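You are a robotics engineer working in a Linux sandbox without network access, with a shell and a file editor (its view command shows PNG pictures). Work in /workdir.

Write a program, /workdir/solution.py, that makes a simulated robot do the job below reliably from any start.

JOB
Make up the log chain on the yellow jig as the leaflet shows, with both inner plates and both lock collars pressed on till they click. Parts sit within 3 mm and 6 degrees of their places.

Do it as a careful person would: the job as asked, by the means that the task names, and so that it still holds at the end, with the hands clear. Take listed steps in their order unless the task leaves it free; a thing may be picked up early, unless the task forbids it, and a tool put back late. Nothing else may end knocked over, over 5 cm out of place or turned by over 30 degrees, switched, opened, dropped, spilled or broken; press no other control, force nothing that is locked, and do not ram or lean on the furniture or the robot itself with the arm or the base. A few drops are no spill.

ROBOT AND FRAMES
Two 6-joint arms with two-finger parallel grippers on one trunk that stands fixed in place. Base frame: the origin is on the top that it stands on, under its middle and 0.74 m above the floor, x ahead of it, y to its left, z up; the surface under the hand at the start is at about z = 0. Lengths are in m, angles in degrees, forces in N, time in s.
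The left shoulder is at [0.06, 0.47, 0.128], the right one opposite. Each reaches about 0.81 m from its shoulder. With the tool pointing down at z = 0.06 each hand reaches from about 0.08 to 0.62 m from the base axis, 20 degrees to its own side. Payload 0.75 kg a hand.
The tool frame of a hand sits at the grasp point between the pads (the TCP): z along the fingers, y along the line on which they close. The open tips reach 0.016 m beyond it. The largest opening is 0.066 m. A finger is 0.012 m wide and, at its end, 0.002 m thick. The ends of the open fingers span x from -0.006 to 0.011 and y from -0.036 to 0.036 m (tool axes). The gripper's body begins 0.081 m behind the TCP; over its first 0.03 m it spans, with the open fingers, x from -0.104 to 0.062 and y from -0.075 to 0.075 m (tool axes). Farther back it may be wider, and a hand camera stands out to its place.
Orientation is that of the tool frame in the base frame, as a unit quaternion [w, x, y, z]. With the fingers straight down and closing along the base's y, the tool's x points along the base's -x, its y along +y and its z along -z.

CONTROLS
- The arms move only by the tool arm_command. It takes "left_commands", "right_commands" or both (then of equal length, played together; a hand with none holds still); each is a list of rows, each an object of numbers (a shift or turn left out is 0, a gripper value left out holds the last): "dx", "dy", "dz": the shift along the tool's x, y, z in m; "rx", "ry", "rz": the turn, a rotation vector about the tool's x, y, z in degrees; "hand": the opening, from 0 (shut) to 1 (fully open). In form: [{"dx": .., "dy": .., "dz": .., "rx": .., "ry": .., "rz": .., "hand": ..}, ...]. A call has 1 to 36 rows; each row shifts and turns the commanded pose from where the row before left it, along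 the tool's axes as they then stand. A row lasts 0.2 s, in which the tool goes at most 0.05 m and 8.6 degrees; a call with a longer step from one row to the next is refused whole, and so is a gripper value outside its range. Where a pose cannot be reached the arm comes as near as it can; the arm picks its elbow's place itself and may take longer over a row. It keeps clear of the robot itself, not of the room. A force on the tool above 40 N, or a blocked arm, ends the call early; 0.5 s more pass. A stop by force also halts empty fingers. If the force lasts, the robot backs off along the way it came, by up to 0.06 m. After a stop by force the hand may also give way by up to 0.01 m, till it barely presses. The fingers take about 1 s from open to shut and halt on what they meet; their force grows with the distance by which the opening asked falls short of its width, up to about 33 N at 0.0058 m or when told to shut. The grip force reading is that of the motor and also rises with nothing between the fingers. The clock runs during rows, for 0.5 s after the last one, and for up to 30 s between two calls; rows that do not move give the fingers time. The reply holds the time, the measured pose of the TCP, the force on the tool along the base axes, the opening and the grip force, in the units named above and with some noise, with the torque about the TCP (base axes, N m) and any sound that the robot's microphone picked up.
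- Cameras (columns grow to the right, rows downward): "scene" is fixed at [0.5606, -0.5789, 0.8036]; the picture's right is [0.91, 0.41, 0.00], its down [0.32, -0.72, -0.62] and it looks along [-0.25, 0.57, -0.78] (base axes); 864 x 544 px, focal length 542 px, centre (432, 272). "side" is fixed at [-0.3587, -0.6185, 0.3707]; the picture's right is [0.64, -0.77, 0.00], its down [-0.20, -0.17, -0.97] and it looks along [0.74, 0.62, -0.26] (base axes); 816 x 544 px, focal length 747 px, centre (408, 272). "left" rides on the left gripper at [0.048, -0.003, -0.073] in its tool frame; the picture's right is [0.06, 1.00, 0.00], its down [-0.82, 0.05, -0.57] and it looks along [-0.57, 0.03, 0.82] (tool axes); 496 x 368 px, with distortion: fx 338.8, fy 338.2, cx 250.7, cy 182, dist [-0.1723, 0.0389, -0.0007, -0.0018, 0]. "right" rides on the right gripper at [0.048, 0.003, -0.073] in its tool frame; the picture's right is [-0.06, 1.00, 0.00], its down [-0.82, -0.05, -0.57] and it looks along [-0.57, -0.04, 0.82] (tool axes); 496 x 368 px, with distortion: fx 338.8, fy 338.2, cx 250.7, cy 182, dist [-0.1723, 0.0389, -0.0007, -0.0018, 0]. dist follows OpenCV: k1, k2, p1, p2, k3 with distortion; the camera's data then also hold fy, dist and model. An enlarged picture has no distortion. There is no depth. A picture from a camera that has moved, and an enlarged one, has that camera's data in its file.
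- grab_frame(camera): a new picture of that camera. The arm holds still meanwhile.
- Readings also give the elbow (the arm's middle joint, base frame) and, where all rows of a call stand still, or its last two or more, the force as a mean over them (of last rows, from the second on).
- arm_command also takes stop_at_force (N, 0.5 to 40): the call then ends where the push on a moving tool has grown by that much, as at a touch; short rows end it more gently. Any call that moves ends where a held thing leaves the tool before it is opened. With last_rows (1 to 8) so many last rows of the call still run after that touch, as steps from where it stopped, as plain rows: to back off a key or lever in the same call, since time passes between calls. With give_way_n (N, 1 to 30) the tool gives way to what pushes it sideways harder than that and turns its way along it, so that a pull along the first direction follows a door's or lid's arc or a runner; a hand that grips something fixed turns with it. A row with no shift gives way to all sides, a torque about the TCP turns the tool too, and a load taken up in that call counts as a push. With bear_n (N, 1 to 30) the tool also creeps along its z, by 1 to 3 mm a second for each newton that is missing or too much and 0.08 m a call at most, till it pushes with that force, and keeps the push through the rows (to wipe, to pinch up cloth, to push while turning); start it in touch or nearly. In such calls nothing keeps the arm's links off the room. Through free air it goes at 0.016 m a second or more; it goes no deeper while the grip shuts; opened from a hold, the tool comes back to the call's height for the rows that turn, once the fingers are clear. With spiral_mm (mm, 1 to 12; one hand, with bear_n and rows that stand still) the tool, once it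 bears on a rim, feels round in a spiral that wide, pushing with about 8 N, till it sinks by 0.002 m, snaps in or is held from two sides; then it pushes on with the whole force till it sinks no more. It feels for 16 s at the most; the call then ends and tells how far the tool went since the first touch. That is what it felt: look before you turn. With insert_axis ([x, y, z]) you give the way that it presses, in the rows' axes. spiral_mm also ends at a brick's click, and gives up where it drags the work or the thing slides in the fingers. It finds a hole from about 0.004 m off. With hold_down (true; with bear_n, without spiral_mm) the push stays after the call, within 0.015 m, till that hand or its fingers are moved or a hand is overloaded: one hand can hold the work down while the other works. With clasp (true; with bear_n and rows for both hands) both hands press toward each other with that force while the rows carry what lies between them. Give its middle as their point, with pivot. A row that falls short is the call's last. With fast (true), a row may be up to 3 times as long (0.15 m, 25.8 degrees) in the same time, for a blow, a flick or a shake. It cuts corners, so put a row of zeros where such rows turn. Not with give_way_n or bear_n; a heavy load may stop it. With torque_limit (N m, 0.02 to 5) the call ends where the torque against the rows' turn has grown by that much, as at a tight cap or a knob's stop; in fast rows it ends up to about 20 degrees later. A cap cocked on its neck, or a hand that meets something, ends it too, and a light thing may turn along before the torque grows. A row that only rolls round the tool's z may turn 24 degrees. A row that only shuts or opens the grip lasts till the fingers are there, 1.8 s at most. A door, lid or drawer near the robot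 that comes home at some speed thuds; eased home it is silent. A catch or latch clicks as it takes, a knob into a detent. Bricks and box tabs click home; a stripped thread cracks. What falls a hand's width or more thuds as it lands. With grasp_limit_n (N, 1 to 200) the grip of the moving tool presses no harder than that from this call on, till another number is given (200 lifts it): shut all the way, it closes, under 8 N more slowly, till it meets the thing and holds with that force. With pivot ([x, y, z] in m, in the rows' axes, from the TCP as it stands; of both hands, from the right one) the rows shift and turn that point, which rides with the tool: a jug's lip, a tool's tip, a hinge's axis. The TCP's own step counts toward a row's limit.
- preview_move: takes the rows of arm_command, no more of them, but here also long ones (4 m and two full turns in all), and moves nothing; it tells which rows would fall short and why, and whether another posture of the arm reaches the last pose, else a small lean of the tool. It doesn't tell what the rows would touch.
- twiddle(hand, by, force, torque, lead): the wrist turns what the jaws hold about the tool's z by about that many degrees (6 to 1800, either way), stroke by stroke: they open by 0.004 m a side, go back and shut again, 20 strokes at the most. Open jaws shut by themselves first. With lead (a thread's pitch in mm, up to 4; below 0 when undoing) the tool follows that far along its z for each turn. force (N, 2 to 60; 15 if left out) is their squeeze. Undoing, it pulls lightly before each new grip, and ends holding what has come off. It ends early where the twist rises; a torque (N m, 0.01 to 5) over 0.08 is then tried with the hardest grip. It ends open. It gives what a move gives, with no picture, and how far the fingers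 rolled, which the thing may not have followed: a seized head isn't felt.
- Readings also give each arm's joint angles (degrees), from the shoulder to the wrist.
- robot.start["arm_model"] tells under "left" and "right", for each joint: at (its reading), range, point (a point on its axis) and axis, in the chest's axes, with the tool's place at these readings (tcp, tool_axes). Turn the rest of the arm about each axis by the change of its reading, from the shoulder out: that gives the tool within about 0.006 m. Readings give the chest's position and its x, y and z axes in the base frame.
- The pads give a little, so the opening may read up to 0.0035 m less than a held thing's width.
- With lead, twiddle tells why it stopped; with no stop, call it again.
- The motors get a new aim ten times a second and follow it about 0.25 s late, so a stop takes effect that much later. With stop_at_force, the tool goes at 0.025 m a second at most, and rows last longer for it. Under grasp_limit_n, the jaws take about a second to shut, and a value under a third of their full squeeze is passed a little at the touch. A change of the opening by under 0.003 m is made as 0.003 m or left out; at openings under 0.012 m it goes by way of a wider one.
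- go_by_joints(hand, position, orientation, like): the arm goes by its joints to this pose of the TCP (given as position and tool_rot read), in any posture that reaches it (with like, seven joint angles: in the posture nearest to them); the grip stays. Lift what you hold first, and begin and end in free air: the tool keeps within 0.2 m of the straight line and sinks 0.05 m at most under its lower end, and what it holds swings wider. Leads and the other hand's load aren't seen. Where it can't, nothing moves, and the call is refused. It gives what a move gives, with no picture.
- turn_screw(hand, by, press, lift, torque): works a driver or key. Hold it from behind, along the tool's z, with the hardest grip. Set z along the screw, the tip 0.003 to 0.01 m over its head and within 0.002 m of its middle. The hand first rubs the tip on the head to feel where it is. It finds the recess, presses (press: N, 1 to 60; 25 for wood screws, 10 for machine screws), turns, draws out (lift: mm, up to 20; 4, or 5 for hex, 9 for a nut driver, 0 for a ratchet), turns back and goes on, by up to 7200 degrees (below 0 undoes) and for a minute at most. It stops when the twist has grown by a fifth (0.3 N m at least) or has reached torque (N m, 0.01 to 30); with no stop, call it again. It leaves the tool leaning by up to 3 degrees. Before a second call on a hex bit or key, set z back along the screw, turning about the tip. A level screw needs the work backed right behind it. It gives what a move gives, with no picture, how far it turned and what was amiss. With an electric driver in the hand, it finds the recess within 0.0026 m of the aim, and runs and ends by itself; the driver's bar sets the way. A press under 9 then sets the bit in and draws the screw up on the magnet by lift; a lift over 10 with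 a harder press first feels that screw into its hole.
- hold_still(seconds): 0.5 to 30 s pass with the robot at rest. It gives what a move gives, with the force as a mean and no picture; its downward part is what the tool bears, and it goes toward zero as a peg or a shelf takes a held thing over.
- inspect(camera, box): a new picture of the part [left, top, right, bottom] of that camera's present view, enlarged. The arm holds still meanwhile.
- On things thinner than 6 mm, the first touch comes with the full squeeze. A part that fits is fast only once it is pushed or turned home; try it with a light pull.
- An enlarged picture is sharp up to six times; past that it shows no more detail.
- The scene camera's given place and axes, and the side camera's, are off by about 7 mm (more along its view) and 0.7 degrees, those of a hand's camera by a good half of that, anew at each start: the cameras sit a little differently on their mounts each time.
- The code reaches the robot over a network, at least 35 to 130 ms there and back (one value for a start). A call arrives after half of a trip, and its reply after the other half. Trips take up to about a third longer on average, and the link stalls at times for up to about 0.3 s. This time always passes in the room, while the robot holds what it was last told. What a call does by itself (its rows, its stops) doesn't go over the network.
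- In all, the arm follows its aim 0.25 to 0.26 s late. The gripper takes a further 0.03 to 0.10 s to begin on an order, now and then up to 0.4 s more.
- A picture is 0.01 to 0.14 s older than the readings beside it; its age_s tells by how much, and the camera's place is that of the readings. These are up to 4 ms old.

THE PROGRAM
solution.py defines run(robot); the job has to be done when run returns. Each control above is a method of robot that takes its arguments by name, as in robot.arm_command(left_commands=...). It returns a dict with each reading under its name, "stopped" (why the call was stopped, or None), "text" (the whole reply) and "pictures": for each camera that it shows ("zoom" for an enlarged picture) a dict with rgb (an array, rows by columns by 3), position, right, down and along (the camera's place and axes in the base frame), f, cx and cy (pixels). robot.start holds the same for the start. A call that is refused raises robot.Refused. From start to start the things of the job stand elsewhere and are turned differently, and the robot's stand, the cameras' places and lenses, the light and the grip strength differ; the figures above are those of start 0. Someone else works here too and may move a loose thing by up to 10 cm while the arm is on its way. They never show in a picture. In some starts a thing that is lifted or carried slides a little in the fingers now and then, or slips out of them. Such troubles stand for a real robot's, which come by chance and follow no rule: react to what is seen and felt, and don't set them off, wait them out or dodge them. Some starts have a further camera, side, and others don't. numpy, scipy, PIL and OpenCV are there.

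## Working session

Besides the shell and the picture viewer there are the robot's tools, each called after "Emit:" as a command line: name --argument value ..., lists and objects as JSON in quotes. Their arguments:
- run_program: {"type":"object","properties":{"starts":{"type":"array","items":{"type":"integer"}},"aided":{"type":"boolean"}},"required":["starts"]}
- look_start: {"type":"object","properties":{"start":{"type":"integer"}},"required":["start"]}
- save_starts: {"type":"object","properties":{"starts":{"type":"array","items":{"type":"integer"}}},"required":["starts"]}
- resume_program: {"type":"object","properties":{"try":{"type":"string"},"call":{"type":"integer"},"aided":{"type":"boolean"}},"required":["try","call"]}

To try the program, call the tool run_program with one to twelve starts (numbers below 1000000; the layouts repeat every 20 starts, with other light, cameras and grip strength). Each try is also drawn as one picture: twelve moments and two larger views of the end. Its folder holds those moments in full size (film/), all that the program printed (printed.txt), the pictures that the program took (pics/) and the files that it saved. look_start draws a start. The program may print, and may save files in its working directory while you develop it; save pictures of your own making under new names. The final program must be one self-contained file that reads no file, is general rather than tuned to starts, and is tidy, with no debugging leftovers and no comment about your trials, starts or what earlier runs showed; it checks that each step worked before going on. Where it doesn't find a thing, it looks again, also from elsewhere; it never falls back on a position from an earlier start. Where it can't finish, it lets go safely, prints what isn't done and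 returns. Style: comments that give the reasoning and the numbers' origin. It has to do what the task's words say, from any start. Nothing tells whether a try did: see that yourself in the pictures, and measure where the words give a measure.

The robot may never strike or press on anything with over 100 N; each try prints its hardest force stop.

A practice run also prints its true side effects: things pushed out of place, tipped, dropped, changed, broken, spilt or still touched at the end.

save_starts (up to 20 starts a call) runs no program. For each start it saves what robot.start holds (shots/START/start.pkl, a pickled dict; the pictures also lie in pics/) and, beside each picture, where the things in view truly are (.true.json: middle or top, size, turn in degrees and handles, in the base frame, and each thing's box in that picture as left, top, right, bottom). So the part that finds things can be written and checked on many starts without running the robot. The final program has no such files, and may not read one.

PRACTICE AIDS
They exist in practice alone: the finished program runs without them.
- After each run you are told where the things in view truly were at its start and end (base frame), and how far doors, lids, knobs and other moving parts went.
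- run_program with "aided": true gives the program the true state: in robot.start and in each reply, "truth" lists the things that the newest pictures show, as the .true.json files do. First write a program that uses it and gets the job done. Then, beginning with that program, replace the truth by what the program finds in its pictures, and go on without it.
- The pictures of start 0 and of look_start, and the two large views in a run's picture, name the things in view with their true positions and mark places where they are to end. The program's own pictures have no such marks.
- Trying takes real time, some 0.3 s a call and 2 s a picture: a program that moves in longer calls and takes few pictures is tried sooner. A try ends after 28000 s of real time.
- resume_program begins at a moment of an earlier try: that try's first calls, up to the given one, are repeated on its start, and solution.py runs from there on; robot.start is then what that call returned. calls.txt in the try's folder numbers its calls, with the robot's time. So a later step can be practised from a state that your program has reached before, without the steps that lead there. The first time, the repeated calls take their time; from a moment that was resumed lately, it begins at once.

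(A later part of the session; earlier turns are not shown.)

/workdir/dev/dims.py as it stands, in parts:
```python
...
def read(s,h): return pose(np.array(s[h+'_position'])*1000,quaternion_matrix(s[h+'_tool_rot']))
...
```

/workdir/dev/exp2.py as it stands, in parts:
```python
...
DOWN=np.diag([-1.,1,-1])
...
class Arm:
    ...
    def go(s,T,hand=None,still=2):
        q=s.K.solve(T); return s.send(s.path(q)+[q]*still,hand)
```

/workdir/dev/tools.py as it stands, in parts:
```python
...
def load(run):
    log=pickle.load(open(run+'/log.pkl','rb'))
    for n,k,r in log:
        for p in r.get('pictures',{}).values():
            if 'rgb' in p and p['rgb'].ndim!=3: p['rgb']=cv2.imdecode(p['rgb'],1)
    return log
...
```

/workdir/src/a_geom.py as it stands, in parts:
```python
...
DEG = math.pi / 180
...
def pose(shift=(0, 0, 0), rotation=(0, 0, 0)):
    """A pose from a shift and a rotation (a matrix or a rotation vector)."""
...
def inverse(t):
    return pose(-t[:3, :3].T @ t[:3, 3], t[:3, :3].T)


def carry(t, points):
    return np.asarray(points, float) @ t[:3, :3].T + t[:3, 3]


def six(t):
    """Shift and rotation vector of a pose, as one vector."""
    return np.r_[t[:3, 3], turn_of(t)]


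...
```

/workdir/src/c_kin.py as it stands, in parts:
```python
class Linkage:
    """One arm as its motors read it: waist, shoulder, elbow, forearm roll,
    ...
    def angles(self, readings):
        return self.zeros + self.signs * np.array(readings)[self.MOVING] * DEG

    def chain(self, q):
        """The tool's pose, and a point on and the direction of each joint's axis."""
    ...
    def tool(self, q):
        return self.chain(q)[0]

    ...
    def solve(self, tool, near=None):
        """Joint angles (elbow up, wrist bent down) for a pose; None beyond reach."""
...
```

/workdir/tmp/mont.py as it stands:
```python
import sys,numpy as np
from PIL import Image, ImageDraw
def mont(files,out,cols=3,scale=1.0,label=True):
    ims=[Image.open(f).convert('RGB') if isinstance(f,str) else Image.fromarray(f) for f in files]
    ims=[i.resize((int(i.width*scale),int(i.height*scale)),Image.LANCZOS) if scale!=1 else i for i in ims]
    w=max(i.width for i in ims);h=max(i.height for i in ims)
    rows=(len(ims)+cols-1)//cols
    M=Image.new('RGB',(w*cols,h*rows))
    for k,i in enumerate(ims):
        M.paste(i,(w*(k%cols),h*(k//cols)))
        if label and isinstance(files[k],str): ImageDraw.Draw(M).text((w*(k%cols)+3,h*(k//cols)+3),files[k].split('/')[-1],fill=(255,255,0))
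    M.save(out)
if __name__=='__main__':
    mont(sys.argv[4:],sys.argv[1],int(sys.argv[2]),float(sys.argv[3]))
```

```bash
cd /workdir && cat > tmp/k4.py <<'EOF'
src=open('tmp/k2.py').read().split("def fitk")[0];exec(src)
exec(open('dev/plot.py').read())
D,out=pickle.load(open('tmp/jig2.pkl','rb'))
def grav(K,q):
    t,p,a=K.chain(q);P=[p[2],p[4],t[:3,3],carry(t,[50,0,-70])]
    g=np.array([[a[j]@np.cross(x-p[j],-Z)/1000 for j in range(6)] for x in P]);g[0,2:]=0;g[1,3:]=0;return g
def fk(K,q,e):
    T=pose(K.shoulder)
    for i,length in enumerate((0,K.lengths[0],K.lengths[1],0,0,K.lengths[2])):
        T=T@pose(e[i,:3],e[i,3:])@pose(rotation=K.AXES[i]*q[i])@pose(Z*length)
    return T
def fit(K,O,Q,joint,pj,geo,x0=None):
    J0=O[len(O)//2]['T'];obs=[inverse(o['C0'])@o['T'] for o in O];Ms=[inverse(K.tool(q))@o['C0'] for o,q in zip(O,Q)]
    Ls=[np.linalg.cholesky(np.linalg.inv(np.linalg.inv(o['info'])*4+np.diag(np.r_[[.15]*3,[.03*DEG]*3])**2)).T for o in O]
    n=len(pj);pri=np.r_[[1e3]*3,[10]*3,[2]*3,[.5]*3,pj,[g[2] for g in geo]];F=[joint(i) for i in range(len(O))]
    def model(x):
        J=J0@pose(x[:3],x[3:6]*DEG);m=pose(x[6:9],x[9:12]*DEG);e=np.zeros((6,6))
        for g,v in zip(geo,x[12+n:]): e[g[0],g[1]]=v*(DEG if g[1]>2 else 1)
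        return np.array([six(inverse(ob)@inverse(fk(K,q+f@x[12:12+n]*DEG,e)@M@m)@J) for f,q,ob,M in zip(F,Q,obs,Ms)]),J
    def res(x): return np.array([L@r for L,r in zip(Ls,model(x)[0])])
    x=np.zeros(len(pri));w=np.ones(len(O))
    if x0 is not None: x[:18]=x0
    for it in range(7 if x0 is None else 3):
        r=res(x);A=np.stack([(res(x+d)-r)/1e-3 for d in np.eye(len(x))*1e-3],-1)
        if it>2 or x0 is not None: w=1/np.sqrt(1+(r**2).sum(1)/30)
        Aw=(A*w[:,None,None]).reshape(-1,len(x));H=Aw.T@Aw+np.diag(1/pri**2);x-=np.linalg.solve(H,Aw.T@(r*w[:,None]).ravel()+x/pri**2)
    r,J=model(x);return x,r,J,np.median((res(x)**2).sum(1)),np.sqrt(np.diag(np.linalg.inv(H))),res(x)
E=np.eye(6);pan=[]
for run in ('005_start8','005_start1','005_start7'):
    log=pickle.load(open('runs/'+run+'/log.pkl','rb'));st=log[0][2]
    for h in ('left','right'):
        K=Linkage(st,h);O=[o for o in out if o['run']==run and o['h']==h and o.get('ok')]
        Q=np.array([K.angles(o['q']) for o in O]);G=[grav(K,q) for q in Q];Qm=Q.mean(0)
        sg=[np.sign(K.angles(o['q'])-K.angles(o['qprev'] or o['q'])) for o in O]
        geo=[(1,0,2),(1,1,2),(2,2,2),(3,2,2),(3,0,2),(1,3,1),(2,3,1),(2,5,1),(3,3,1),(4,3,1),(5,3,1),(4,0,1),(5,0,1),(5,1,1)]
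        models={'off':(lambda i:E,[3]*6,[]),
         'off+dir':(lambda i:np.c_[E,np.diag(sg[i])],[3]*6+[1]*6,[]),
         'off+gain':(lambda i:np.c_[E,np.diag(Q[i]-Qm)],[3]*6+[2]*6,[]),
         'off+sag':(lambda i:np.c_[E,np.diag(G[i][2])[:,1:5]],[3]*6+[10]*4,[]),
         'off+gsign':(lambda i:np.c_[E,np.diag(np.tanh(G[i][3]/.004))[:,3:]],[3]*6+[1]*3,[]),
         'geo':(lambda i:E,[3]*6,geo)}
        print(run,h,len(O));x0=None
        for name,(f,pri,g) in models.items():
            x,b,J,c,sd,rr=fit(K,O,Q,f,pri,g,x0)
            print('  %-9s %5.1f'%(name,c),np.median(np.abs(b[:,:3]),0)*1.48,np.median(np.abs(b[:,3:]),0)*1.48/DEG,'|',x[12:] if name=='off' else x[18:])
            if name=='off': x0=x;print('      mount',x[6:12],'J',J[:3,3],J[:2,2]/DEG)
EOF
time python3 tmp/k4.py
```

```text
005_start8 left 28
  off         5.6 [0.8  0.47 1.22] [0.25 0.28 0.16] | [-0.01  0.56 -0.05  2.52  2.45 -0.36]
      mount [-0.69  1.49 -0.28  0.19  0.04 -0.11] J [350.18  30.91  -1.98] [0.58 0.21]
  off+dir     4.6 [0.84 0.45 1.2 ] [0.23 0.31 0.14] | [ 0.   -0.   -0.01 -0.01 -0.01  0.05]
  off+gain    5.1 [0.93 0.48 1.16] [0.21 0.32 0.09] | [-0.06 -0.11  0.14  0.25  0.25  0.02]
  off+sag     5.3 [0.82 0.58 1.39] [0.22 0.33 0.17] | [-0.86  0.18 -0.97  0.91]
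  off+gsign   5.5 [0.68 0.54 1.16] [0.25 0.26 0.16] | [-0.01 -0.03  0.02]
  geo         3.8 [0.59 0.36 0.77] [0.23 0.15 0.06] | [-0.33  1.01 -0.5   0.7  -1.96 -0.21 -0.07  0.13 -0.35  0.29  0.06  0.79  2.2   0.67]
005_start8 right 35
  off         4.5 [0.8  0.55 1.23] [0.33 0.19 0.11] | [-0.03  0.46  0.55  5.38 -1.04  1.01]
      mount [-1.09 -0.07  1.02 -0.01  0.16 -0.01] J [340.59  37.39  -9.13] [0.81 0.32]
  off+dir     4.5 [0.79 0.5  1.24] [0.33 0.19 0.09] | [ 0.01 -0.   -0.01  0.   -0.   -0.01]
  off+gain    4.1 [0.65 0.58 0.98] [0.27 0.19 0.1 ] | [ 0.02 -0.11 -0.09 -0.31 -0.21 -0.  ]
  off+sag     4.8 [0.82 0.55 1.23] [0.3  0.2  0.12] | [-0.2  -0.03  1.08  0.61]
  off+gsign   4.3 [0.82 0.57 1.25] [0.31 0.18 0.09] | [-0.    0.01  0.02]
  geo         2.8 [0.64 0.36 0.79] [0.26 0.18 0.1 ] | [ 0.47  1.85 -1.   -0.27  2.11  0.09 -0.06 -0.1  -0.01 -0.08 -0.16 -0.9  -0.22 -1.1 ]
005_start1 left 16
  off         2.2 [0.37 0.49 0.97] [0.24 0.41 0.07] | [ 0.05  0.23  0.23 -2.86 -0.41  0.33]
      mount [-0.24  0.08  1.21 -0.07 -0.01 -0.01] J [348.81  68.56  -4.59] [ 0.47 -0.04]
  off+dir     1.9 [0.37 0.47 1.13] [0.28 0.42 0.07] | [ 0.    0.03  0.01  0.   -0.    0.01]
  off+gain    1.7 [0.34 0.46 1.01] [0.25 0.36 0.06] | [-0.1   0.17  0.11 -0.09  0.1   0.01]
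  off+sag     1.9 [0.39 0.45 0.79] [0.22 0.43 0.06] | [-0.16 -1.15 -0.04  0.11]
  off+gsign   1.9 [0.39 0.47 0.98] [0.29 0.42 0.07] | [ 0.02  0.01 -0.04]
  geo         1.6 [0.28 0.37 0.86] [0.26 0.38 0.07] | [-0.71 -1.52 -0.34 -0.5   1.43 -0.13  0.14 -0.04  0.21 -0.07  0.08 -0.51 -0.68  0.53]
005_start1 right 35
  off         7.2 [1.6  0.9  1.93] [0.34 0.29 0.16] | [-0.12 -0.71  0.27 -0.17  2.46 -0.32]
      mount [0.22 1.22 1.05 0.   0.24 0.05] J [350.08  75.71   3.56] [-0.51 -0.2 ]
  off+dir     6.4 [1.56 0.91 1.75] [0.36 0.3  0.16] | [-0.   -0.02 -0.    0.    0.01 -0.01]
  off+gain    6.6 [0.99 0.71 1.47] [0.27 0.26 0.13] | [-0.16 -0.12 -0.12 -0.11 -0.07 -0.05]
  off+sag     7.1 [1.33 0.8  1.74] [0.31 0.3  0.14] | [ 0.06 -0.75  0.19  0.3 ]
  off+gsign   5.2 [1.48 0.92 1.83] [0.34 0.34 0.15] | [0.04 0.01 0.03]
  geo         2.7 [0.75 0.4  1.01] [0.29 0.22 0.13] | [-0.62 -0.73 -1.49  0.22 -0.09 -0.23 -0.02 -0.09 -0.07 -0.12 -0.27 -0.99  1.02 -0.47]
005_start7 left 33
  off         2.9 [0.32 0.3  0.46] [0.35 0.19 0.06] | [-0.15 -0.57 -0.29  2.2  -0.29 -1.66]
      mount [ 0.06 -0.18  0.88 -0.12 -0.1  -0.13] J [261.54  28.46   3.96] [-0.45  0.25]
  off+dir     2.6 [0.29 0.37 0.5 ] [0.34 0.16 0.05] | [-0.    0.    0.   -0.01 -0.    0.01]
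  off+gain    2.9 [0.33 0.32 0.5 ] [0.36 0.17 0.05] | [0.01 0.05 0.03 0.06 0.02 0.02]
  off+sag     2.8 [0.28 0.31 0.5 ] [0.35 0.19 0.06] | [-0.14 -0.18 -0.34  0.1 ]
  off+gsign   2.6 [0.29 0.29 0.51] [0.34 0.18 0.05] | [-0.02 -0.01 -0.03]
  geo         2.7 [0.23 0.29 0.47] [0.36 0.18 0.06] | [-1.04 -0.24  0.34  0.4  -0.01 -0.07  0.03  0.01  0.01  0.03 -0.   -0.18  0.1  -0.15]
005_start7 right 26
  off         5.8 [0.66 0.6  1.27] [0.61 0.3  0.15] | [-0.11 -0.51  0.38 -5.76  0.75 -0.54]
      mount [-0.55  0.67  0.49  0.03 -0.07 -0.07] J [266.94  13.56   3.16] [-0.05 -0.38]
  off+dir     5.6 [0.77 0.68 1.27] [0.62 0.3  0.14] | [-0.02 -0.02 -0.02 -0.   -0.   -0.01]
  off+gain    5.8 [0.74 0.63 1.25] [0.59 0.35 0.12] | [-0.05 -0.24 -0.21 -0.19 -0.3  -0.04]
  off+sag     5.2 [0.75 0.69 1.24] [0.55 0.28 0.15] | [ 0.28 -0.58  2.41  3.09]
  off+gsign   6.1 [0.66 0.67 1.25] [0.61 0.3  0.13] | [-0.02  0.01  0.03]
  geo         3.4 [0.82 0.65 0.93] [0.6  0.23 0.1 ] | [ 1.33 -1.17 -1.25 -0.77  1.14 -0.13  0.08 -0.12  0.23 -0.2  -0.14  0.13  0.45 -0.02]
real	0m17.456s
user	0m17.567s
sys	0m0.079s
```

```bash
cd /workdir && ls runs/004_start8/ runs/004_start8/pics | grep zoom.png | tr '\n' ' '; python3 tmp/mont.py tmp/a.png 5 0.72 $(ls runs/004_start8/pics/*zoom.png | sed -n 1,25p)
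```

```text
003_zoom.png 004_zoom.png 005_zoom.png 006_zoom.png 007_zoom.png 008_zoom.png 009_zoom.png 011_zoom.png 012_zoom.png 015_zoom.png 019_zoom.png 022_zoom.png 025_zoom.png 029_zoom.png 032_zoom.png 036_zoom.png 039_zoom.png 043_zoom.png 046_zoom.png 049_zoom.png 053_zoom.png 057_zoom.png 061_zoom.png 064_zoom.png 067_zoom.png 073_zoom.png 078_zoom.png 083_zoom.png 087_zoom.png 092_zoom.png 
```

View /workdir/tmp/a.png

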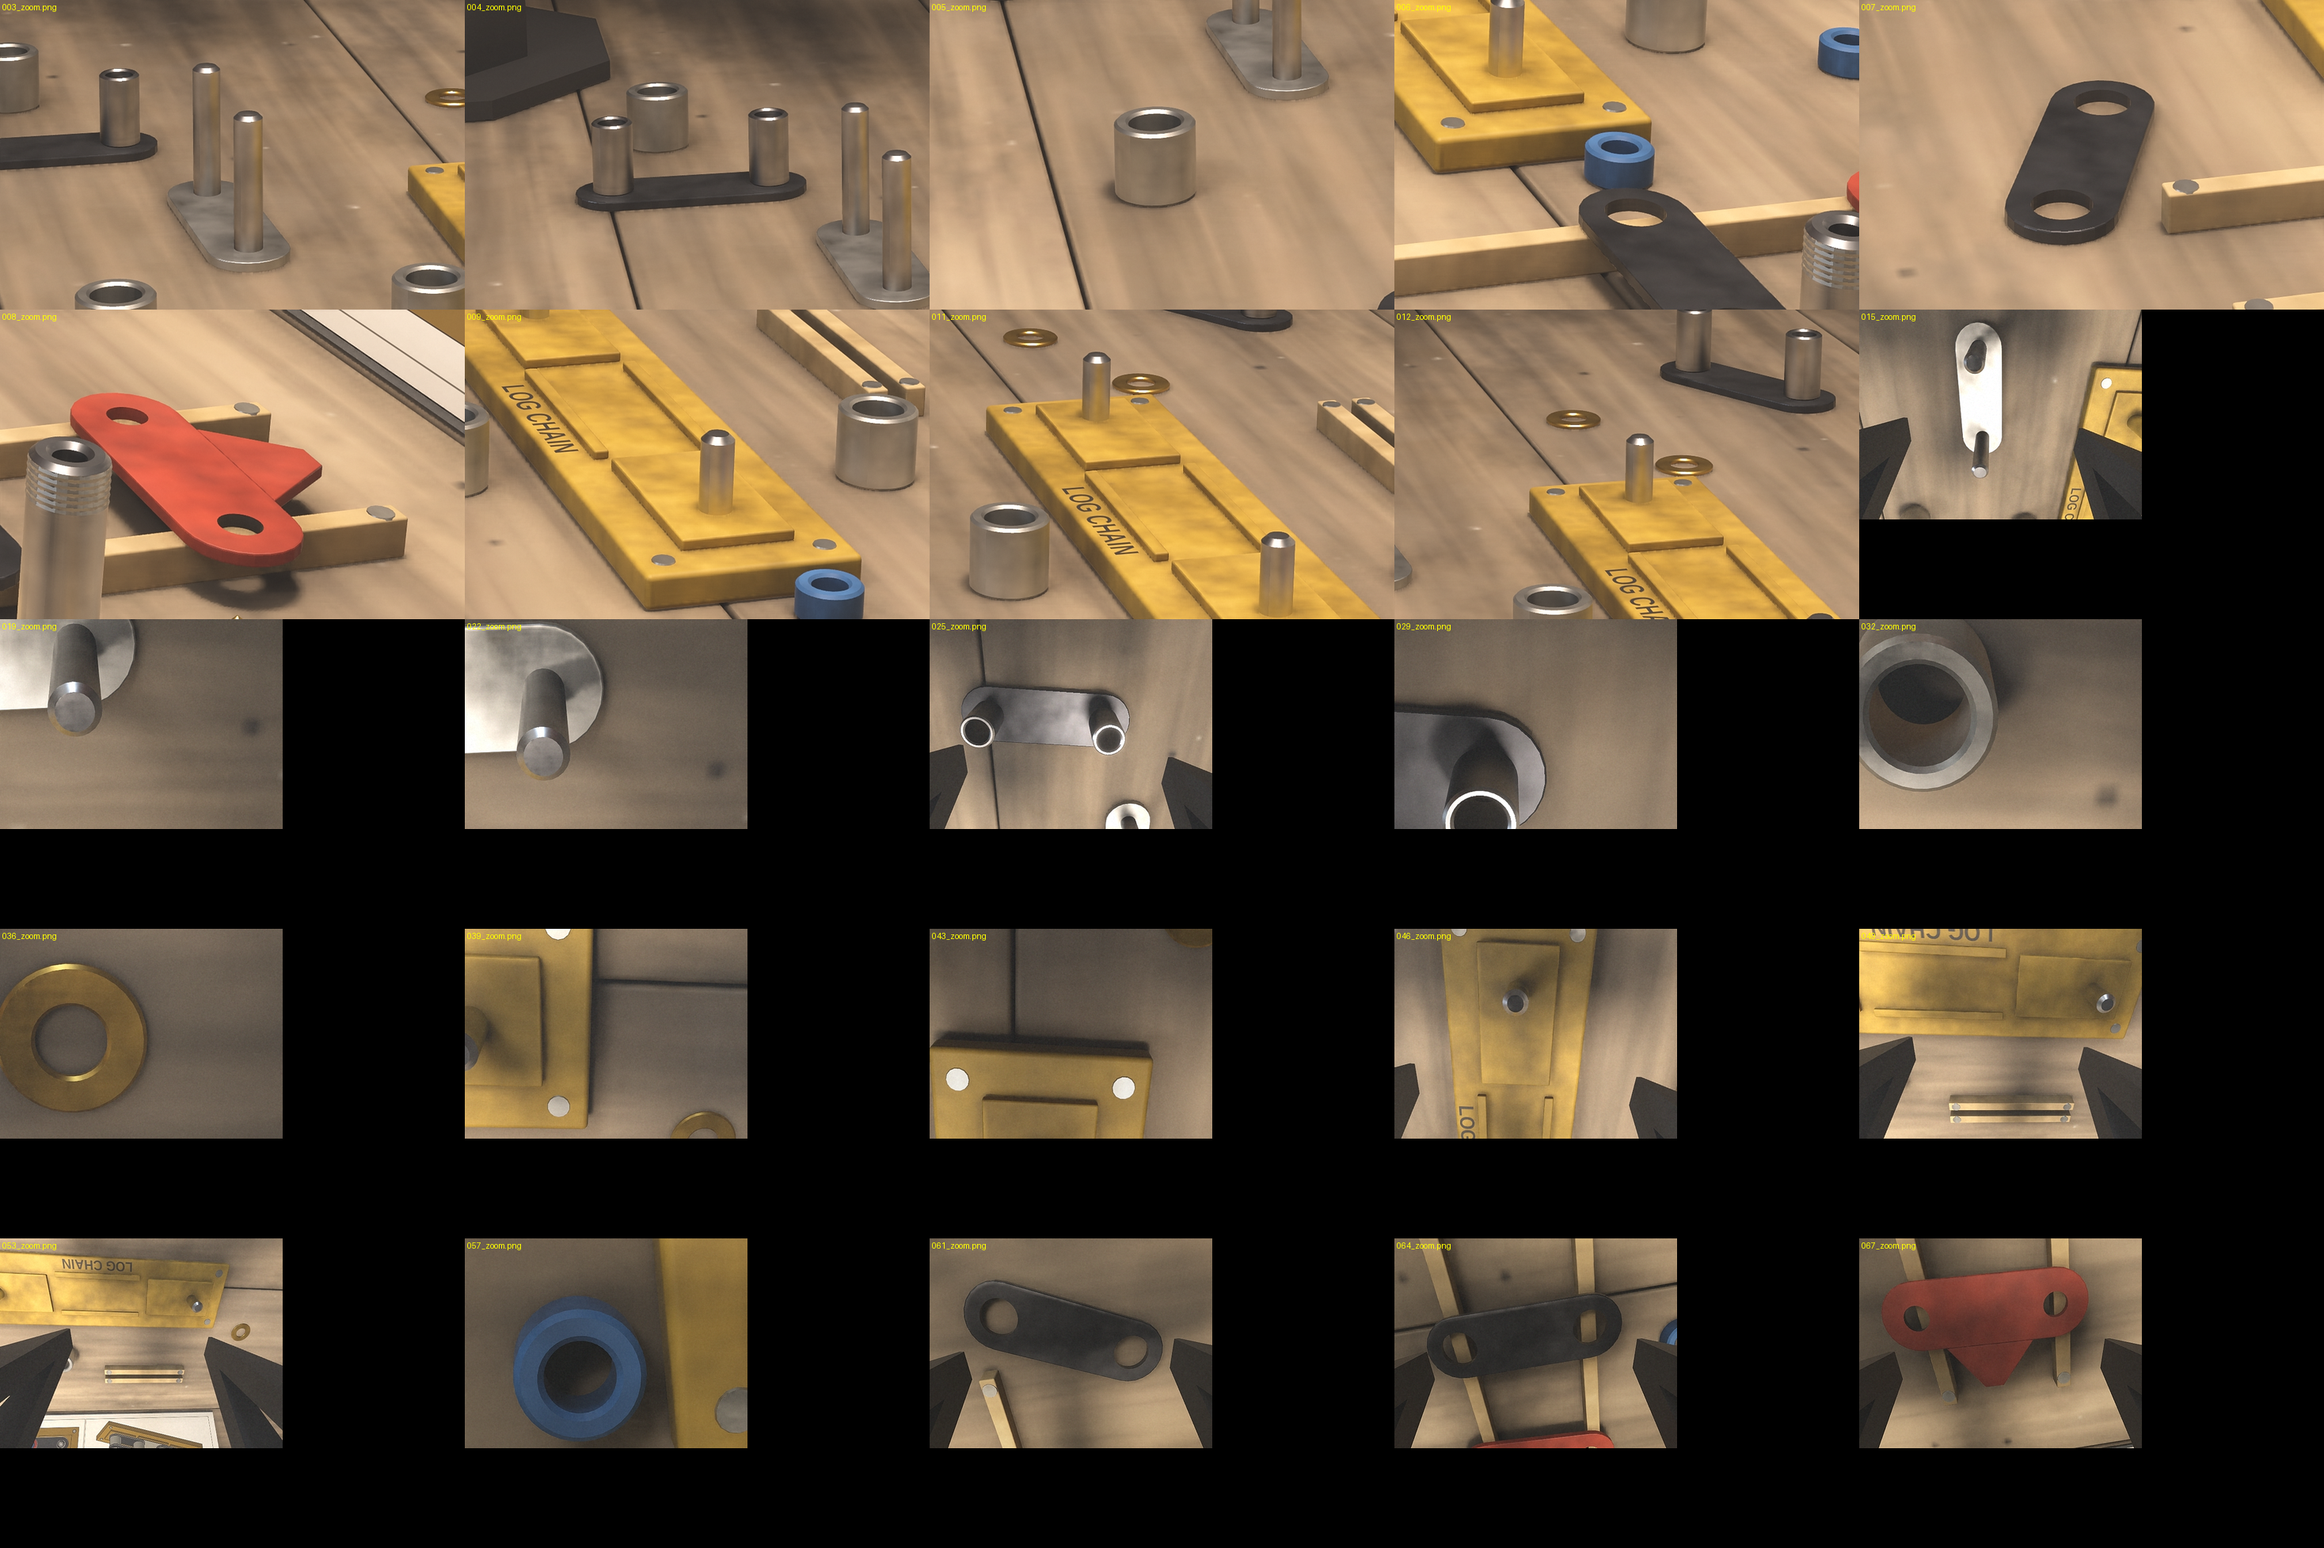

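```bash
cd /workdir && cat > tmp/t.py <<'EOF'
for f in ('src/a_geom.py','src/b_vision.py','src/c_kin.py','dev/tools.py','dev/dims.py'): exec(open(f).read())
log=pickle.load(open('runs/005_start1/log.pkl','rb'));st=log[0][2];h='left';K=Linkage(st,h);cmd=read(st,h)
print(K.low/DEG,K.high/DEG,Linkage(st,'right').low/DEG,Linkage(st,'right').high/DEG)
seen=set()
for i,(n,k,r) in enumerate(log):
    if n=='arm_command' and h+'_commands' in k:
        for w in k[h+'_commands']: cmd=cmd@pose(np.array([w['dx'],w['dy'],w['dz']])*1000,np.array([w['rx'],w['ry'],w['rz']])*DEG)
        q=K.angles(r[h+'_joint angles']);qc=K.solve(cmd,q)
        extra=[l for l in r['text'].split('\n') if not l.startswith(('left_','right_','chest','clock'))]
        print(i,q/DEG,(qc-q)/DEG if qc is not None else None,extra if any('allow' not in e for e in extra) else '')
EOF
python3 tmp/t.py | cut -c1-330
```

```text
[-175.    -92.8    -9.2  -174.97 -105.04 -175.04] [175.    81.2  166.8  175.03 125.96 174.96] [-175.    -92.78   -9.2  -175.04 -105.04 -174.96] [175.    81.22 166.8  174.96 125.96 175.04]
1 [-15.   -19.8  103.1   -0.27  96.26 -14.74] [ 0.21  0.34  0.    0.27  0.1  -0.05] 
3 [-76.6  -12.3  106.2   21.53  73.86 -57.94] [-5.57  1.36 -0.05  1.1  -2.31 -3.22] ["left hand out of reach, approached as far as the arm can: row 7 (row 7: the arm would meet the robot's body; short by 0.03 m and 4.0 degrees)", "left joints allow a turn about the tool's z of: [230.0, -110.0]"]
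5 [-50.7   20.7   60.3    9.93  81.56 122.76] [-4.68 -0.69 -0.14  0.22 -2.12 -1.81] 
7 [-49.8  -16.3  103.6   -1.97  72.86 -27.04] [-6.21 -0.53  1.31  0.63 -3.41 -3.57] 
9 [-48.8   14.8   65.    14.73  87.76 136.66] [-4.82 -0.78  0.18 -0.19 -2.05 -2.01] 
11 [-70.6   27.4   55.1   27.83  93.76 113.56] [-4.94  0.56 -2.39  0.26 -0.66 -2.16] 
13 [-17.8   19.4   57.3  -10.77  98.16 140.36] [-4.39 -3.18  3.63 -1.63 -3.28 -0.81] 
15 [-65.9   16.9   63.5    3.13  89.26 -62.54] [-5.2  -0.82 -0.41  0.46 -2.05 -1.88] 
17 [-71.9   -0.1   80.9   17.43  99.96 -72.84] [-6.02 -0.47  0.7   0.43 -2.26 -3.3 ] 
19 [-45.     5.8   79.8    4.63  77.56 129.16] [-4.98 -0.73  0.41 -0.1  -2.82 -2.15] 
21 [-66.3    5.7   79.4   23.63  73.56 124.76] [-5.46  0.04 -0.81  1.07 -1.7  -2.96] 
23 [-52.     5.5   87.2   12.53  67.36 127.46] [-5.01 -0.63  0.2   0.31 -2.11 -2.18] 
25 [-76.4   -5.6   87.8   16.83  91.46 -61.54] [ -7.11  -0.68   0.57   0.99  -1.26 -12.  ] ["left hand out of reach, approached as far as the arm can: row 22 (row 22: the arm would meet the robot's body; short by 0.007 m and 8.0 degrees)", "left joints allow a turn about the tool's z of: [230.0, -110.0]"]
27 [-59.8   -9.5   96.3   15.63  84.36 -38.94] [ -7.08  -3.29   3.33   0.31  -1.53 -11.78] 
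29 [-76.6   28.2   55.1   22.93 104.66 -57.74] [-3.26  3.11 -7.06 -0.95  2.45 -8.35] ["left hand out of reach, approached as far as the arm can: row 5 (row 5: the arm would meet the robot's body; short by 0.011 m and 1.0 degrees)", "left joints allow a turn about the tool's z of: [230.0, -110.0]"]
31 [-76.6   28.4   54.9   23.03 104.66 -58.44] [ -7.29  -2.93  18.58   7.5  -26.64 -36.54] ["left hand out of reach, approached as far as the arm can: row 1 (row 1: the arm would meet the robot's body; short by 0.018 m and 6.0 degrees)", "left joints allow a turn about the tool's z of: [10.0, -110.0]"]
33 [-48.3   49.9   22.9    7.03 125.66  99.26] [ 11.07 -24.85  49.7  -20.05 -49.24  47.49] ['left hand out of reach, approached as far as the arm can: row 18 (row 18: joint 5 at its end (1 is at the shoulder); short by 0.005 m and 4.0 degrees)', "left joints allow a turn about the tool's z of: [70.0, -270.0]"]
35 [-48.3   50.4   22.9    6.93 125.86  96.36] [ -31.07   -6.9    18.88   15.42  -23.81 -178.43] ['left hand out of reach, approached as far as the arm can: row 1 (row 1: joint 5 at its end (1 is at the shoulder); short by 0.005 m and 4.0 degrees)', "left joints allow a turn about the tool's z of: [80.0, -270.0]"]
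37 [-49.9   51.5   22.8    7.53 125.56 104.96] [  6.89 -47.66  71.99  -5.76 -65.73  33.4 ] ['left hand out of reach, approached as far as the arm can: row 2 (row 2: joint 5 at its end (1 is at the shoulder); short by 0.008 m and 5.0 degrees)', "left joints allow a turn about the tool's z of: [70.0, -280.0]"]
39 [-50.1   52.1   22.1    7.53 125.86 101.46] [-31.45 -33.08  48.02  12.89 -39.92 164.21] ['left hand out of reach, approached as far as the arm can: row 1 (row 1: joint 5 at its end (1 is at the shoulder); short by 0.005 m and 4.0 degrees)', "left joints allow a turn about the tool's z of: [70.0, -270.0]"]
41 [-59.8   44.6   40.3    7.73 115.36 175.06] [  5.52 -19.38  15.     0.27 -27.   -52.15] ['left hand out of reach, approached as far as the arm can: row 11 (row 11: joint 6 at its end (1 is at the shoulder); short by 0.004 m and 6.0 degrees)', "left joints allow a turn about the tool's z of: [0.0, -350.0]"]
43 [-51.9   47.8   28.3    8.33 125.66 133.26] [  19.26  -62.56   72.11  -18.3   -46.45 -147.41] ['left hand out of reach, approached as far as the arm can: row 7 (row 7: joint 5 at its end (1 is at the shoulder); short by 0.006 m and 4.0 degrees)', "left joints allow a turn about the tool's z of: [40.0, -300.0]"]
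45 [-28.1   32.6   51.6   -3.27 112.76 125.46] [-51.2  -37.12  44.3   21.93 -31.6  144.69] 
47 [-29.3   45.6   28.1   -3.97 125.16 130.06] [-66.2  -80.88  83.66  29.48 -31.65 159.73] ['left hand out of reach, approached as far as the arm can: row 2 (row 2: joint 5 at its end (1 is at the shoulder); short by 0.039 m and 8.0 degrees)', "left joints allow a turn about the tool's z of: [40.0, -300.0]"]
49 [-27.4   24.2   60.3   -6.57 112.06 175.06] [-43.02   7.12   8.44  36.41 -35.23 -68.15] ['left hand out of reach, approached as far as the arm can: row 6 (row 6: joint 6 at its end (1 is at the shoulder); short by 0.008 m and 4.0 degrees)', "left joints allow a turn about the tool's z of: [0.0, -350.0]"]
51 [-14.4   22.9   50.7  -13.17 125.46 112.46] [-68.57 -39.02  62.02  37.3  -58.12 175.56] ['left hand out of reach, approached as far as the arm can: row 9 (row 9: joint 5 at its end (1 is at the shoulder); short by 0.005 m and 3.0 degrees)', "left joints allow a turn about the tool's z of: [60.0, -280.0]"]
53 [-23.    -0.5   87.9  -14.97  99.66 103.06] [ -48.19    7.5    12.32   40.69  -37.78 -172.39] 
55 [ -5.8   20.6   55.9  -15.57 123.66 109.86] [-90.83 -32.3   58.85  48.59 -53.85 150.59] 
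57 [-33.6    1.6   72.2   -4.47 107.86 175.06] [  0.21  26.33 -19.48  -2.84 -13.99 -17.24] ['left hand out of reach, approached as far as the arm can: row 13 (row 13: joint 6 at its end (1 is at the shoulder); short by 0.007 m and 5.0 degrees)', "left joints allow a turn about the tool's z of: [0.0, -350.0]"]
59 [-76.4  -14.7  102.8   17.43  95.26  29.16] [  -6.28   32.74   -6.57   20.5   -28.25 -122.  ] ["left hand out of reach, approached as far as the arm can: row 15 (row 15: the arm would meet the robot's body; short by 0.008 m and 6.0 degrees)", "left joints allow a turn about the tool's z of: [10.0, -200.0]"]
61 [-76.4  -14.7  102.8   17.43  95.16  29.06] [ 20.85  43.41 -52.02 -20.7    8.06 -79.58] ["left hand out of reach, approached as far as the arm can: row 1 (row 1: the arm would meet the robot's body; short by 0.022 m and 7.0 degrees)", "left joints allow a turn about the tool's z of: [10.0, -200.0]"]
63 [-49.7  -22.8  114.1   -6.97  69.06 175.06] [-16.31  26.38 -14.69  38.1  -12.34 -71.78] ['left hand out of reach, approached as far as the arm can: row 17 (row 17: joint 6 at its end (1 is at the shoulder); short by 0.003 m and 5.0 degrees)', "left joints allow a turn about the tool's z of: [0.0, -350.0]"]
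65 [-76.3  -16.9  101.6    8.43  93.36  17.26] [ -0.96  41.07 -39.56   9.9    7.38 -94.25] ["left hand out of reach, approached as far as the arm can: row 17 (row 17: the arm would meet the robot's body; short by 0.003 m and 5.0 degrees)", "left joints allow a turn about the tool's z of: [150.0, -190.0]"]
67 [-66.3   -2.    83.7    7.63 102.66  39.56] [ -2.05  16.01 -16.4    3.61  -1.33 -95.77] 
69 [-39.3   -4.7  107.9  -16.27  79.26  75.46] [ -34.23    1.26    5.04   44.91  -23.16 -142.39] 
71 [-76.4   -2.6   86.2    4.93  99.26  23.16] [  8.93  31.84 -41.37   7.19   9.61 -82.81] ["left hand out of reach, approached as far as the arm can: row 5 (row 5: the arm would meet the robot's body; short by 0.014 m and 3.0 degrees)", "left joints allow a turn about the tool's z of: [150.0, -190.0]"]
73 [-66.6   52.    22.4    0.93 125.56 169.46] [ 40.95 -21.68  23.61 -11.75 -21.39 -26.47] ['left hand out of reach, approached as far as the arm can: row 18 (row 18: joint 5 at its end (1 is at the shoulder); short by 0.009 m and 5.0 degrees)', "left joints allow a turn about the tool's z of: [0.0, -340.0]"]
75 [-43.2   10.6   73.2   15.13 105.56  26.66] [ 28.41 -30.06  29.9  -15.13  -9.2  -41.45] 
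```

```bash
cd /workdir && cat > tmp/t.py <<'EOF'
for f in ('src/a_geom.py','src/b_vision.py','src/c_kin.py','dev/tools.py','dev/dims.py'): exec(open(f).read())
for run in ('005_start1','005_start7','005_start8'):
  log=pickle.load(open('runs/'+run+'/log.pkl','rb'));st=log[0][2]
  for h in ('left','right'):
    K=Linkage(st,h);Q=[]
    for i,(n,k,r) in enumerate(log):
        if n=='arm_command' and h+'_commands' in k:
            q=K.angles(r[h+'_joint angles']);Q.append(q)
            if 'body' in r['text'] and not(run=='005_start1' and h=='left'): print(i,q/DEG,K.tool(q)[:3,3],[l for l in r['text'].split('\n') if 'body' in l])
    Q=np.array(Q)/DEG;j=np.argsort(-np.abs(Q[:,0]))[:3];print(run,h,Q[j])
print(st['arm_model']['left']);print(st.keys())
EOF
python3 tmp/t.py | cut -c1-1500
cat > dev/exp3.py <<'EOF'
def main(L):
    A={h:Arm(L,h) for h in ('left','right')}
    park={'left':pose([330,420,200],DOWN),'right':pose([330,-420,200],DOWN)}
    for h in A: A[h].go(park[h])
    res=[]
    for h,a in A.items():
        sg=1 if h=='left' else -1
        for r in (150,230,320,420,520):
          for z,yaw,tilt in ((20,0,0),(20,90,0),(20,180,0),(130,0,0),(130,160,0),(280,0,0)):
            if h=='right' and (z,yaw)!=(20,0): continue
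            q0=a.K.solve(pose(a.K.shoulder*[1,1,0]+[r,0,z],DOWN))
            if q0 is None: continue
            q0[5]=yaw*DEG*.95
            cmd,q=a.cmd,a.q
            qs=[a.q+(q0-a.q)*i/6 for i in range(1,7)]+[q0-np.r_[sg*t*DEG,0,0,0,0,0] for t in np.r_[15,30,45,np.arange(56,110,2)]]
            rows=a.rows(qs);a.cmd,a.q=cmd,q
            try: t=L.preview_move(**{h+'_commands':rows})['text']
            except L.Refused as e: t='refused '+str(e)
            print(h,r,z,yaw,t[:260].replace('\n',' | '))
EOF
cat src/a_geom.py src/c_kin.py <(sed -n '1,/^def main/p' dev/exp2.py | grep -v '^def main') dev/exp3.py > solution.py; tail -30 dev/exp2.py | head -5; grep -c "def main" solution.py
```

```text
005_start1 left [[-76.6  -12.3  106.2   21.53  73.86 -57.94]
 [-76.6   28.2   55.1   22.93 104.66 -57.74]
 [-76.6   28.4   54.9   23.03 104.66 -58.44]]
98 [ 76.7   20.12  61.5  -16.34  82.46  65.94] [219.18 -39.32 274.89] ["right hand out of reach, approached as far as the arm can: row 11 (row 11: the arm would meet the robot's body; short by 0.026 m and 3.0 degrees)"]
140 [ 76.3   -8.38 109.7  -24.64  54.96  62.94] [ 205.24 -162.69  203.6 ] ["right hand out of reach, approached as far as the arm can: row 4 (row 4: the arm would meet the robot's body; short by 0.009 m and 2.0 degrees)"]
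005_start1 right [[ 76.7   20.12  61.5  -16.34  82.46  65.94]
 [ 76.3   -8.38 109.7  -24.64  54.96  62.94]
 [ 75.4   20.02  88.3  -25.44  49.46  65.24]]
11 [-76.61 -19.59 115.59  14.94  61.58 -53.83] [167.18 215.5  206.21] ["left hand out of reach, approached as far as the arm can: row 7 (row 7: the arm would meet the robot's body; short by 0.009 m and 2.0 degrees)"]
51 [-76.81  42.51  39.69   9.54  92.88 149.17] [211.   -29.2  198.05] ["left hand out of reach, approached as far as the arm can: row 3 (row 3: the arm would meet the robot's body; short by 0.033 m and 6.0 degrees)"]
005_start7 left [[-76.81  42.51  39.69   9.54  92.88 149.17]
 [-76.61 -19.59 115.59  14.94  61.58 -53.83]
 [-73.11  44.21  36.49   5.04  93.68 149.57]]
104 [ 76.41 -11.47 111.07 -11.42  55.07  40.06] [ 166.94 -165.46  200.51] ["right hand out of reach, approached as far as the arm can: row 1 (row 1: the arm would meet the robot's body; short by 0.016 m and 2.0 degrees)"]
005_start7 right [[ 76.41 -11.47 111.07 -11.42  55.07  40.06]
 [ 76.01 -11.47 113.37 -11.42  51.37  40.86]
 [ 70.81  12.23  64.47   2.38  80.37  43.56]]
3 [-76.61  -9.09  98.19  15.74  66.57 -56.74] [185.82 156.7  259.59] ["left hand out of reach, approached as far as the arm can: row 9 (row 9: the arm would meet the robot's body; short by 0.029 m and 4.0 degrees)"]
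29 [-76.61 -17.39 105.49  20.44  76.37 -71.24] [186.65 231.25 249.58] ["left hand out of reach, approached as far as the arm can: row 1 (row 1: the arm would meet the robot's body; short by 0.009 m and 1.0 degrees)"]
47 [-76.61  33.21  34.79  27.04 116.97  19.16] [236.4   79.06 315.32] ["left hand out of reach, approached as far as the arm can: row 11 (row 11: the arm would meet the robot's body; short by 0.011 m and 8.0 degrees)"]
49 [-76.61  33.21  34.89  27.04 116.97  19.06] [236.37  79.18 314.87] ["left hand out of reach, approached as far as the arm can: row 1 (row 1: the arm would meet the robot's body; short by 0.01 m and 8.0 degrees)"]
005_start8 left [[-76.61  -9.09  98.19  15.74  66.57 -56.74]
 [-76.61 -17.39 105.49  20.44  76.37 -71.24]
 [-76.61  33.21  34.89  27.04 116.97  19.06]]
86 [ 76.21 -30.2  109.8  -10.53  76.27  49.05] [ 147.52 -262.57  267.48] ["right hand out of reach, approached as far as the arm can: row 4 (row 4: the arm would meet the robot's body; short by 0.005 m and 1.0 degrees)"]
90 [ 76.41  19.9   69.9  -18.73  79.77  61.85] [224.9  -56.88 230.65] ["right hand out of reach, approached as far as the arm can: row 5 (row 5: the arm would meet the robot's body; short by 0.009 m and 1.0 degrees)"]
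118 [ 76.41 -23.1  104.3  -15.83  69.67  53.25] [ 173.82 -217.01  287.82] ["right hand out of reach, approached as far as the arm can: row 4 (row 4: the arm would meet the robot's body; short by 0.029 m and 0.0 degrees)"]
005_start8 right [[ 76.41  19.9   69.9  -18.73  79.77  61.85]
 [ 76.41 -23.1  104.3  -15.83  69.67  53.25]
 [ 76.21 -30.2  109.8  -10.53  76.27  49.05]]
{'at': [54.76, 31.89, 0.0, 44.54, 0.09, 104.95, 54.27], 'range': [[-175.0, 175.0], [-104.0, 70.0], [0.0, 0.0], [2.0, 178.0], [-175.0, 175.0], [-105.0, 126.0], [-175.0, 175.0]], 'point': [[0.06, 0.47, -0.048], [0.06, 0.47, 0.0], [0.06, 0.47, 0.0], [0.1806, 0.2993, 0.2233], [0.2928, 0.1405, 0.2703], [0.3489, 0.0611, 0.2937], [0.3473, 0.0631, 0.189]], 'axis': [[0.0, 0.0, -1.0], [0.8167, 0.577, 0.0], [0.0, 0.0, 0.0], [0.8167, 0.577, 0.0], [-0.5609, 0.7939, -0.2347], [0.8169, 0.5767, -0.0015], [0.015, -0.0187, 0.9997]], 'slides': [False, False, False, False, False, False, False], 'tcp': [0.346, 0.0648, 0.094], 'tool_axes': [[-0.9999, 0.008, 0.0144], [0.0083, 0.9998, 0.0186], [-0.0142, 0.0187, -0.9997]]}
dict_keys(['stopped', 'text', 'clock', 'left_position', 'left_tool_rot', 'left_force', 'left_wrist_torque', 'left_gripper_width', 'left_grasp_force', 'left_joint angles', 'left_elbow', 'right_position', 'right_tool_rot', 'right_force', 'right_wrist_torque', 'right_gripper_width', 'right_grasp_force', 'right_joint angles', 'right_elbow', 'chest position', 'chest axes', 'truth', 'pictures', 'arm_model'])
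def run(robot):
    L=Log(robot)
    try: main(L)
    finally: L.save()
def read(s,h): return pose(np.array(s[h+'_position'])*1000,quaternion_matrix(s[h+'_tool_rot']))
1
```

Emit:
run_program --starts '[7]' --aided true

```text
start 7: the program ran to its end; ended at 9 s after 36 calls; force stops 0; side effects: none; picture: runs/006_start7/film.png
truly, at the start (base frame, m): pin link middle [0.187, 0.218, 0.029], turned -5.0 degrees; bush link middle [0.208, 0.32, 0.017], turned 3.0 degrees; chain roller middle [0.301, 0.36, 0.013], turned 135.0 degrees; chain roller middle [0.163, 0.035, 0.013], turned 176.0 degrees; brass shim middle [0.13, 0.111, 0.001], turned 9.0 degrees; bush link middle [0.059, 0.317, 0.017], turned -117.0 degrees; chain roller middle [0.098, -0.111, 0.013], turned 6.0 degrees; chain roller middle [0.091, -0.166, 0.013], turned -51.0 degrees; brass shim middle [0.192, 0.119, 0.001], turned 127.0 degrees; spur plate middle [0.332, -0.21, 0.014], turned -90.0 degrees; inner plate middle [0.173, -0.214, 0.014], turned -94.0 degrees; lock collar middle [0.333, -0.039, 0.006], turned 99.0 degrees; inner plate middle [0.237, -0.211, 0.014], turned -77.0 degrees; lock collar middle [0.317, -0.29, 0.006], turned 175.0 degrees; leaflet middle [0.516, 0.118, 0.133], turned -89.0 degrees; sanding arbor middle [0.205, -0.38, 0.061], turned -90.0 degrees
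truly, at the end (base frame, m): pin link middle [0.187, 0.218, 0.029], turned -5.0 degrees; bush link middle [0.208, 0.32, 0.017], turned 3.0 degrees; chain roller middle [0.301, 0.36, 0.013], turned 135.0 degrees; chain roller middle [0.163, 0.035, 0.013], turned 176.0 degrees; brass shim middle [0.13, 0.111, 0.001], turned 9.0 degrees; bush link middle [0.059, 0.317, 0.017], turned -117.0 degrees; chain roller middle [0.098, -0.111, 0.013], turned 6.0 degrees; chain roller middle [0.091, -0.166, 0.013], turned -51.0 degrees; brass shim middle [0.192, 0.119, 0.001], turned 127.0 degrees; spur plate middle [0.332, -0.21, 0.014], turned -90.0 degrees; inner plate middle [0.173, -0.214, 0.014], turned -94.0 degrees; lock collar middle [0.333, -0.039, 0.006], turned 99.0 degrees; inner plate middle [0.237, -0.211, 0.014], turned -77.0 degrees; lock collar middle [0.317, -0.29, 0.006], turned 175.0 degrees; wide washer middle [0.335, -0.4, 0.014], turned 90.0 degrees; pilot drill middle [0.205, -0.44, 0.059], turned 90.0 degrees
robot's body; short by 0.013 m and 2.0 degrees; no clear posture reaches the last pose from here)
left 520 20 0 left hand would fall short: row 21, 22, 23, 24, 25, 26, 27, 28, 29, 30, 31, 32, 33, 34, 35, 36 (row 21: the arm would meet the robot's body; short by 0.011 m and 1.0 degrees; no clear posture reaches the last pose from here)
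left 520 20 90 left hand would fall short: row 21, 22, 23, 24, 25, 26, 27, 28, 29, 30, 31, 32, 33, 34, 35, 36 (row 21: the arm would meet the robot's body; short by 0.013 m and 1.0 degrees; no clear posture reaches the last pose from here)
left 520 20 180 left hand would fall short: row 21, 22, 23, 24, 25, 26, 27, 28, 29, 30, 31, 32, 33, 34, 35, 36 (row 21: the arm would meet the robot's body; short by 0.013 m and 1.0 degrees; no clear posture reaches the last pose from here)
left 520 130 0 left hand would fall short: row 21, 22, 23, 24, 25, 26, 27, 28, 29, 30, 31, 32, 33, 34, 35, 36 (row 21: the arm would meet the robot's body; short by 0.012 m and 1.0 degrees; no clear posture reaches the last pose from here)
left 520 130 160 left hand would fall short: row 21, 22, 23, 24, 25, 26, 27, 28, 29, 30, 31, 32, 33, 34, 35, 36 (row 21: the arm would meet the robot's body; short by 0.013 m and 1.0 degrees; no clear posture reaches the last pose from here)
right 150 20 0 right hand would fall short: row 22, 23, 24, 25, 26, 27, 28, 29, 30, 31, 32, 33, 34, 35, 36 (row 22: the arm would meet the robot's body; short by 0.007 m and 3.0 degrees; no clear posture reaches the last pose from here)
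right 230 20 0 right hand would fall short: row 21, 22, 23, 24, 25, 26, 27, 28, 29, 30, 31, 32, 33, 34, 35, 36 (row 21: the arm would meet the robot's body; short by 0.004 m and 1.0 degrees; no clear posture reaches the last pose from here)
right 320 20 0 right hand would fall short: row 21, 22, 23, 24, 25, 26, 27, 28, 29, 30, 31, 32, 33, 34, 35, 36 (row 21: the arm would meet the robot's body; short by 0.007 m and 1.0 degrees; no clear posture reaches the last pose from here)
right 420 20 0 right hand would fall short: row 21, 22, 23, 24, 25, 26, 27, 28, 29, 30, 31, 32, 33, 34, 35, 36 (row 21: the arm would meet the robot's body; short by 0.009 m and 1.0 degrees; no clear posture reaches the last pose from here)
right 520 20 0 right hand would fall short: row 21, 22, 23, 24, 25, 26, 27, 28, 29, 30, 31, 32, 33, 34, 35, 36 (row 21: the arm would meet the robot's body; short by 0.01 m and 1.0 degrees; no clear posture reaches the last pose from here)
```

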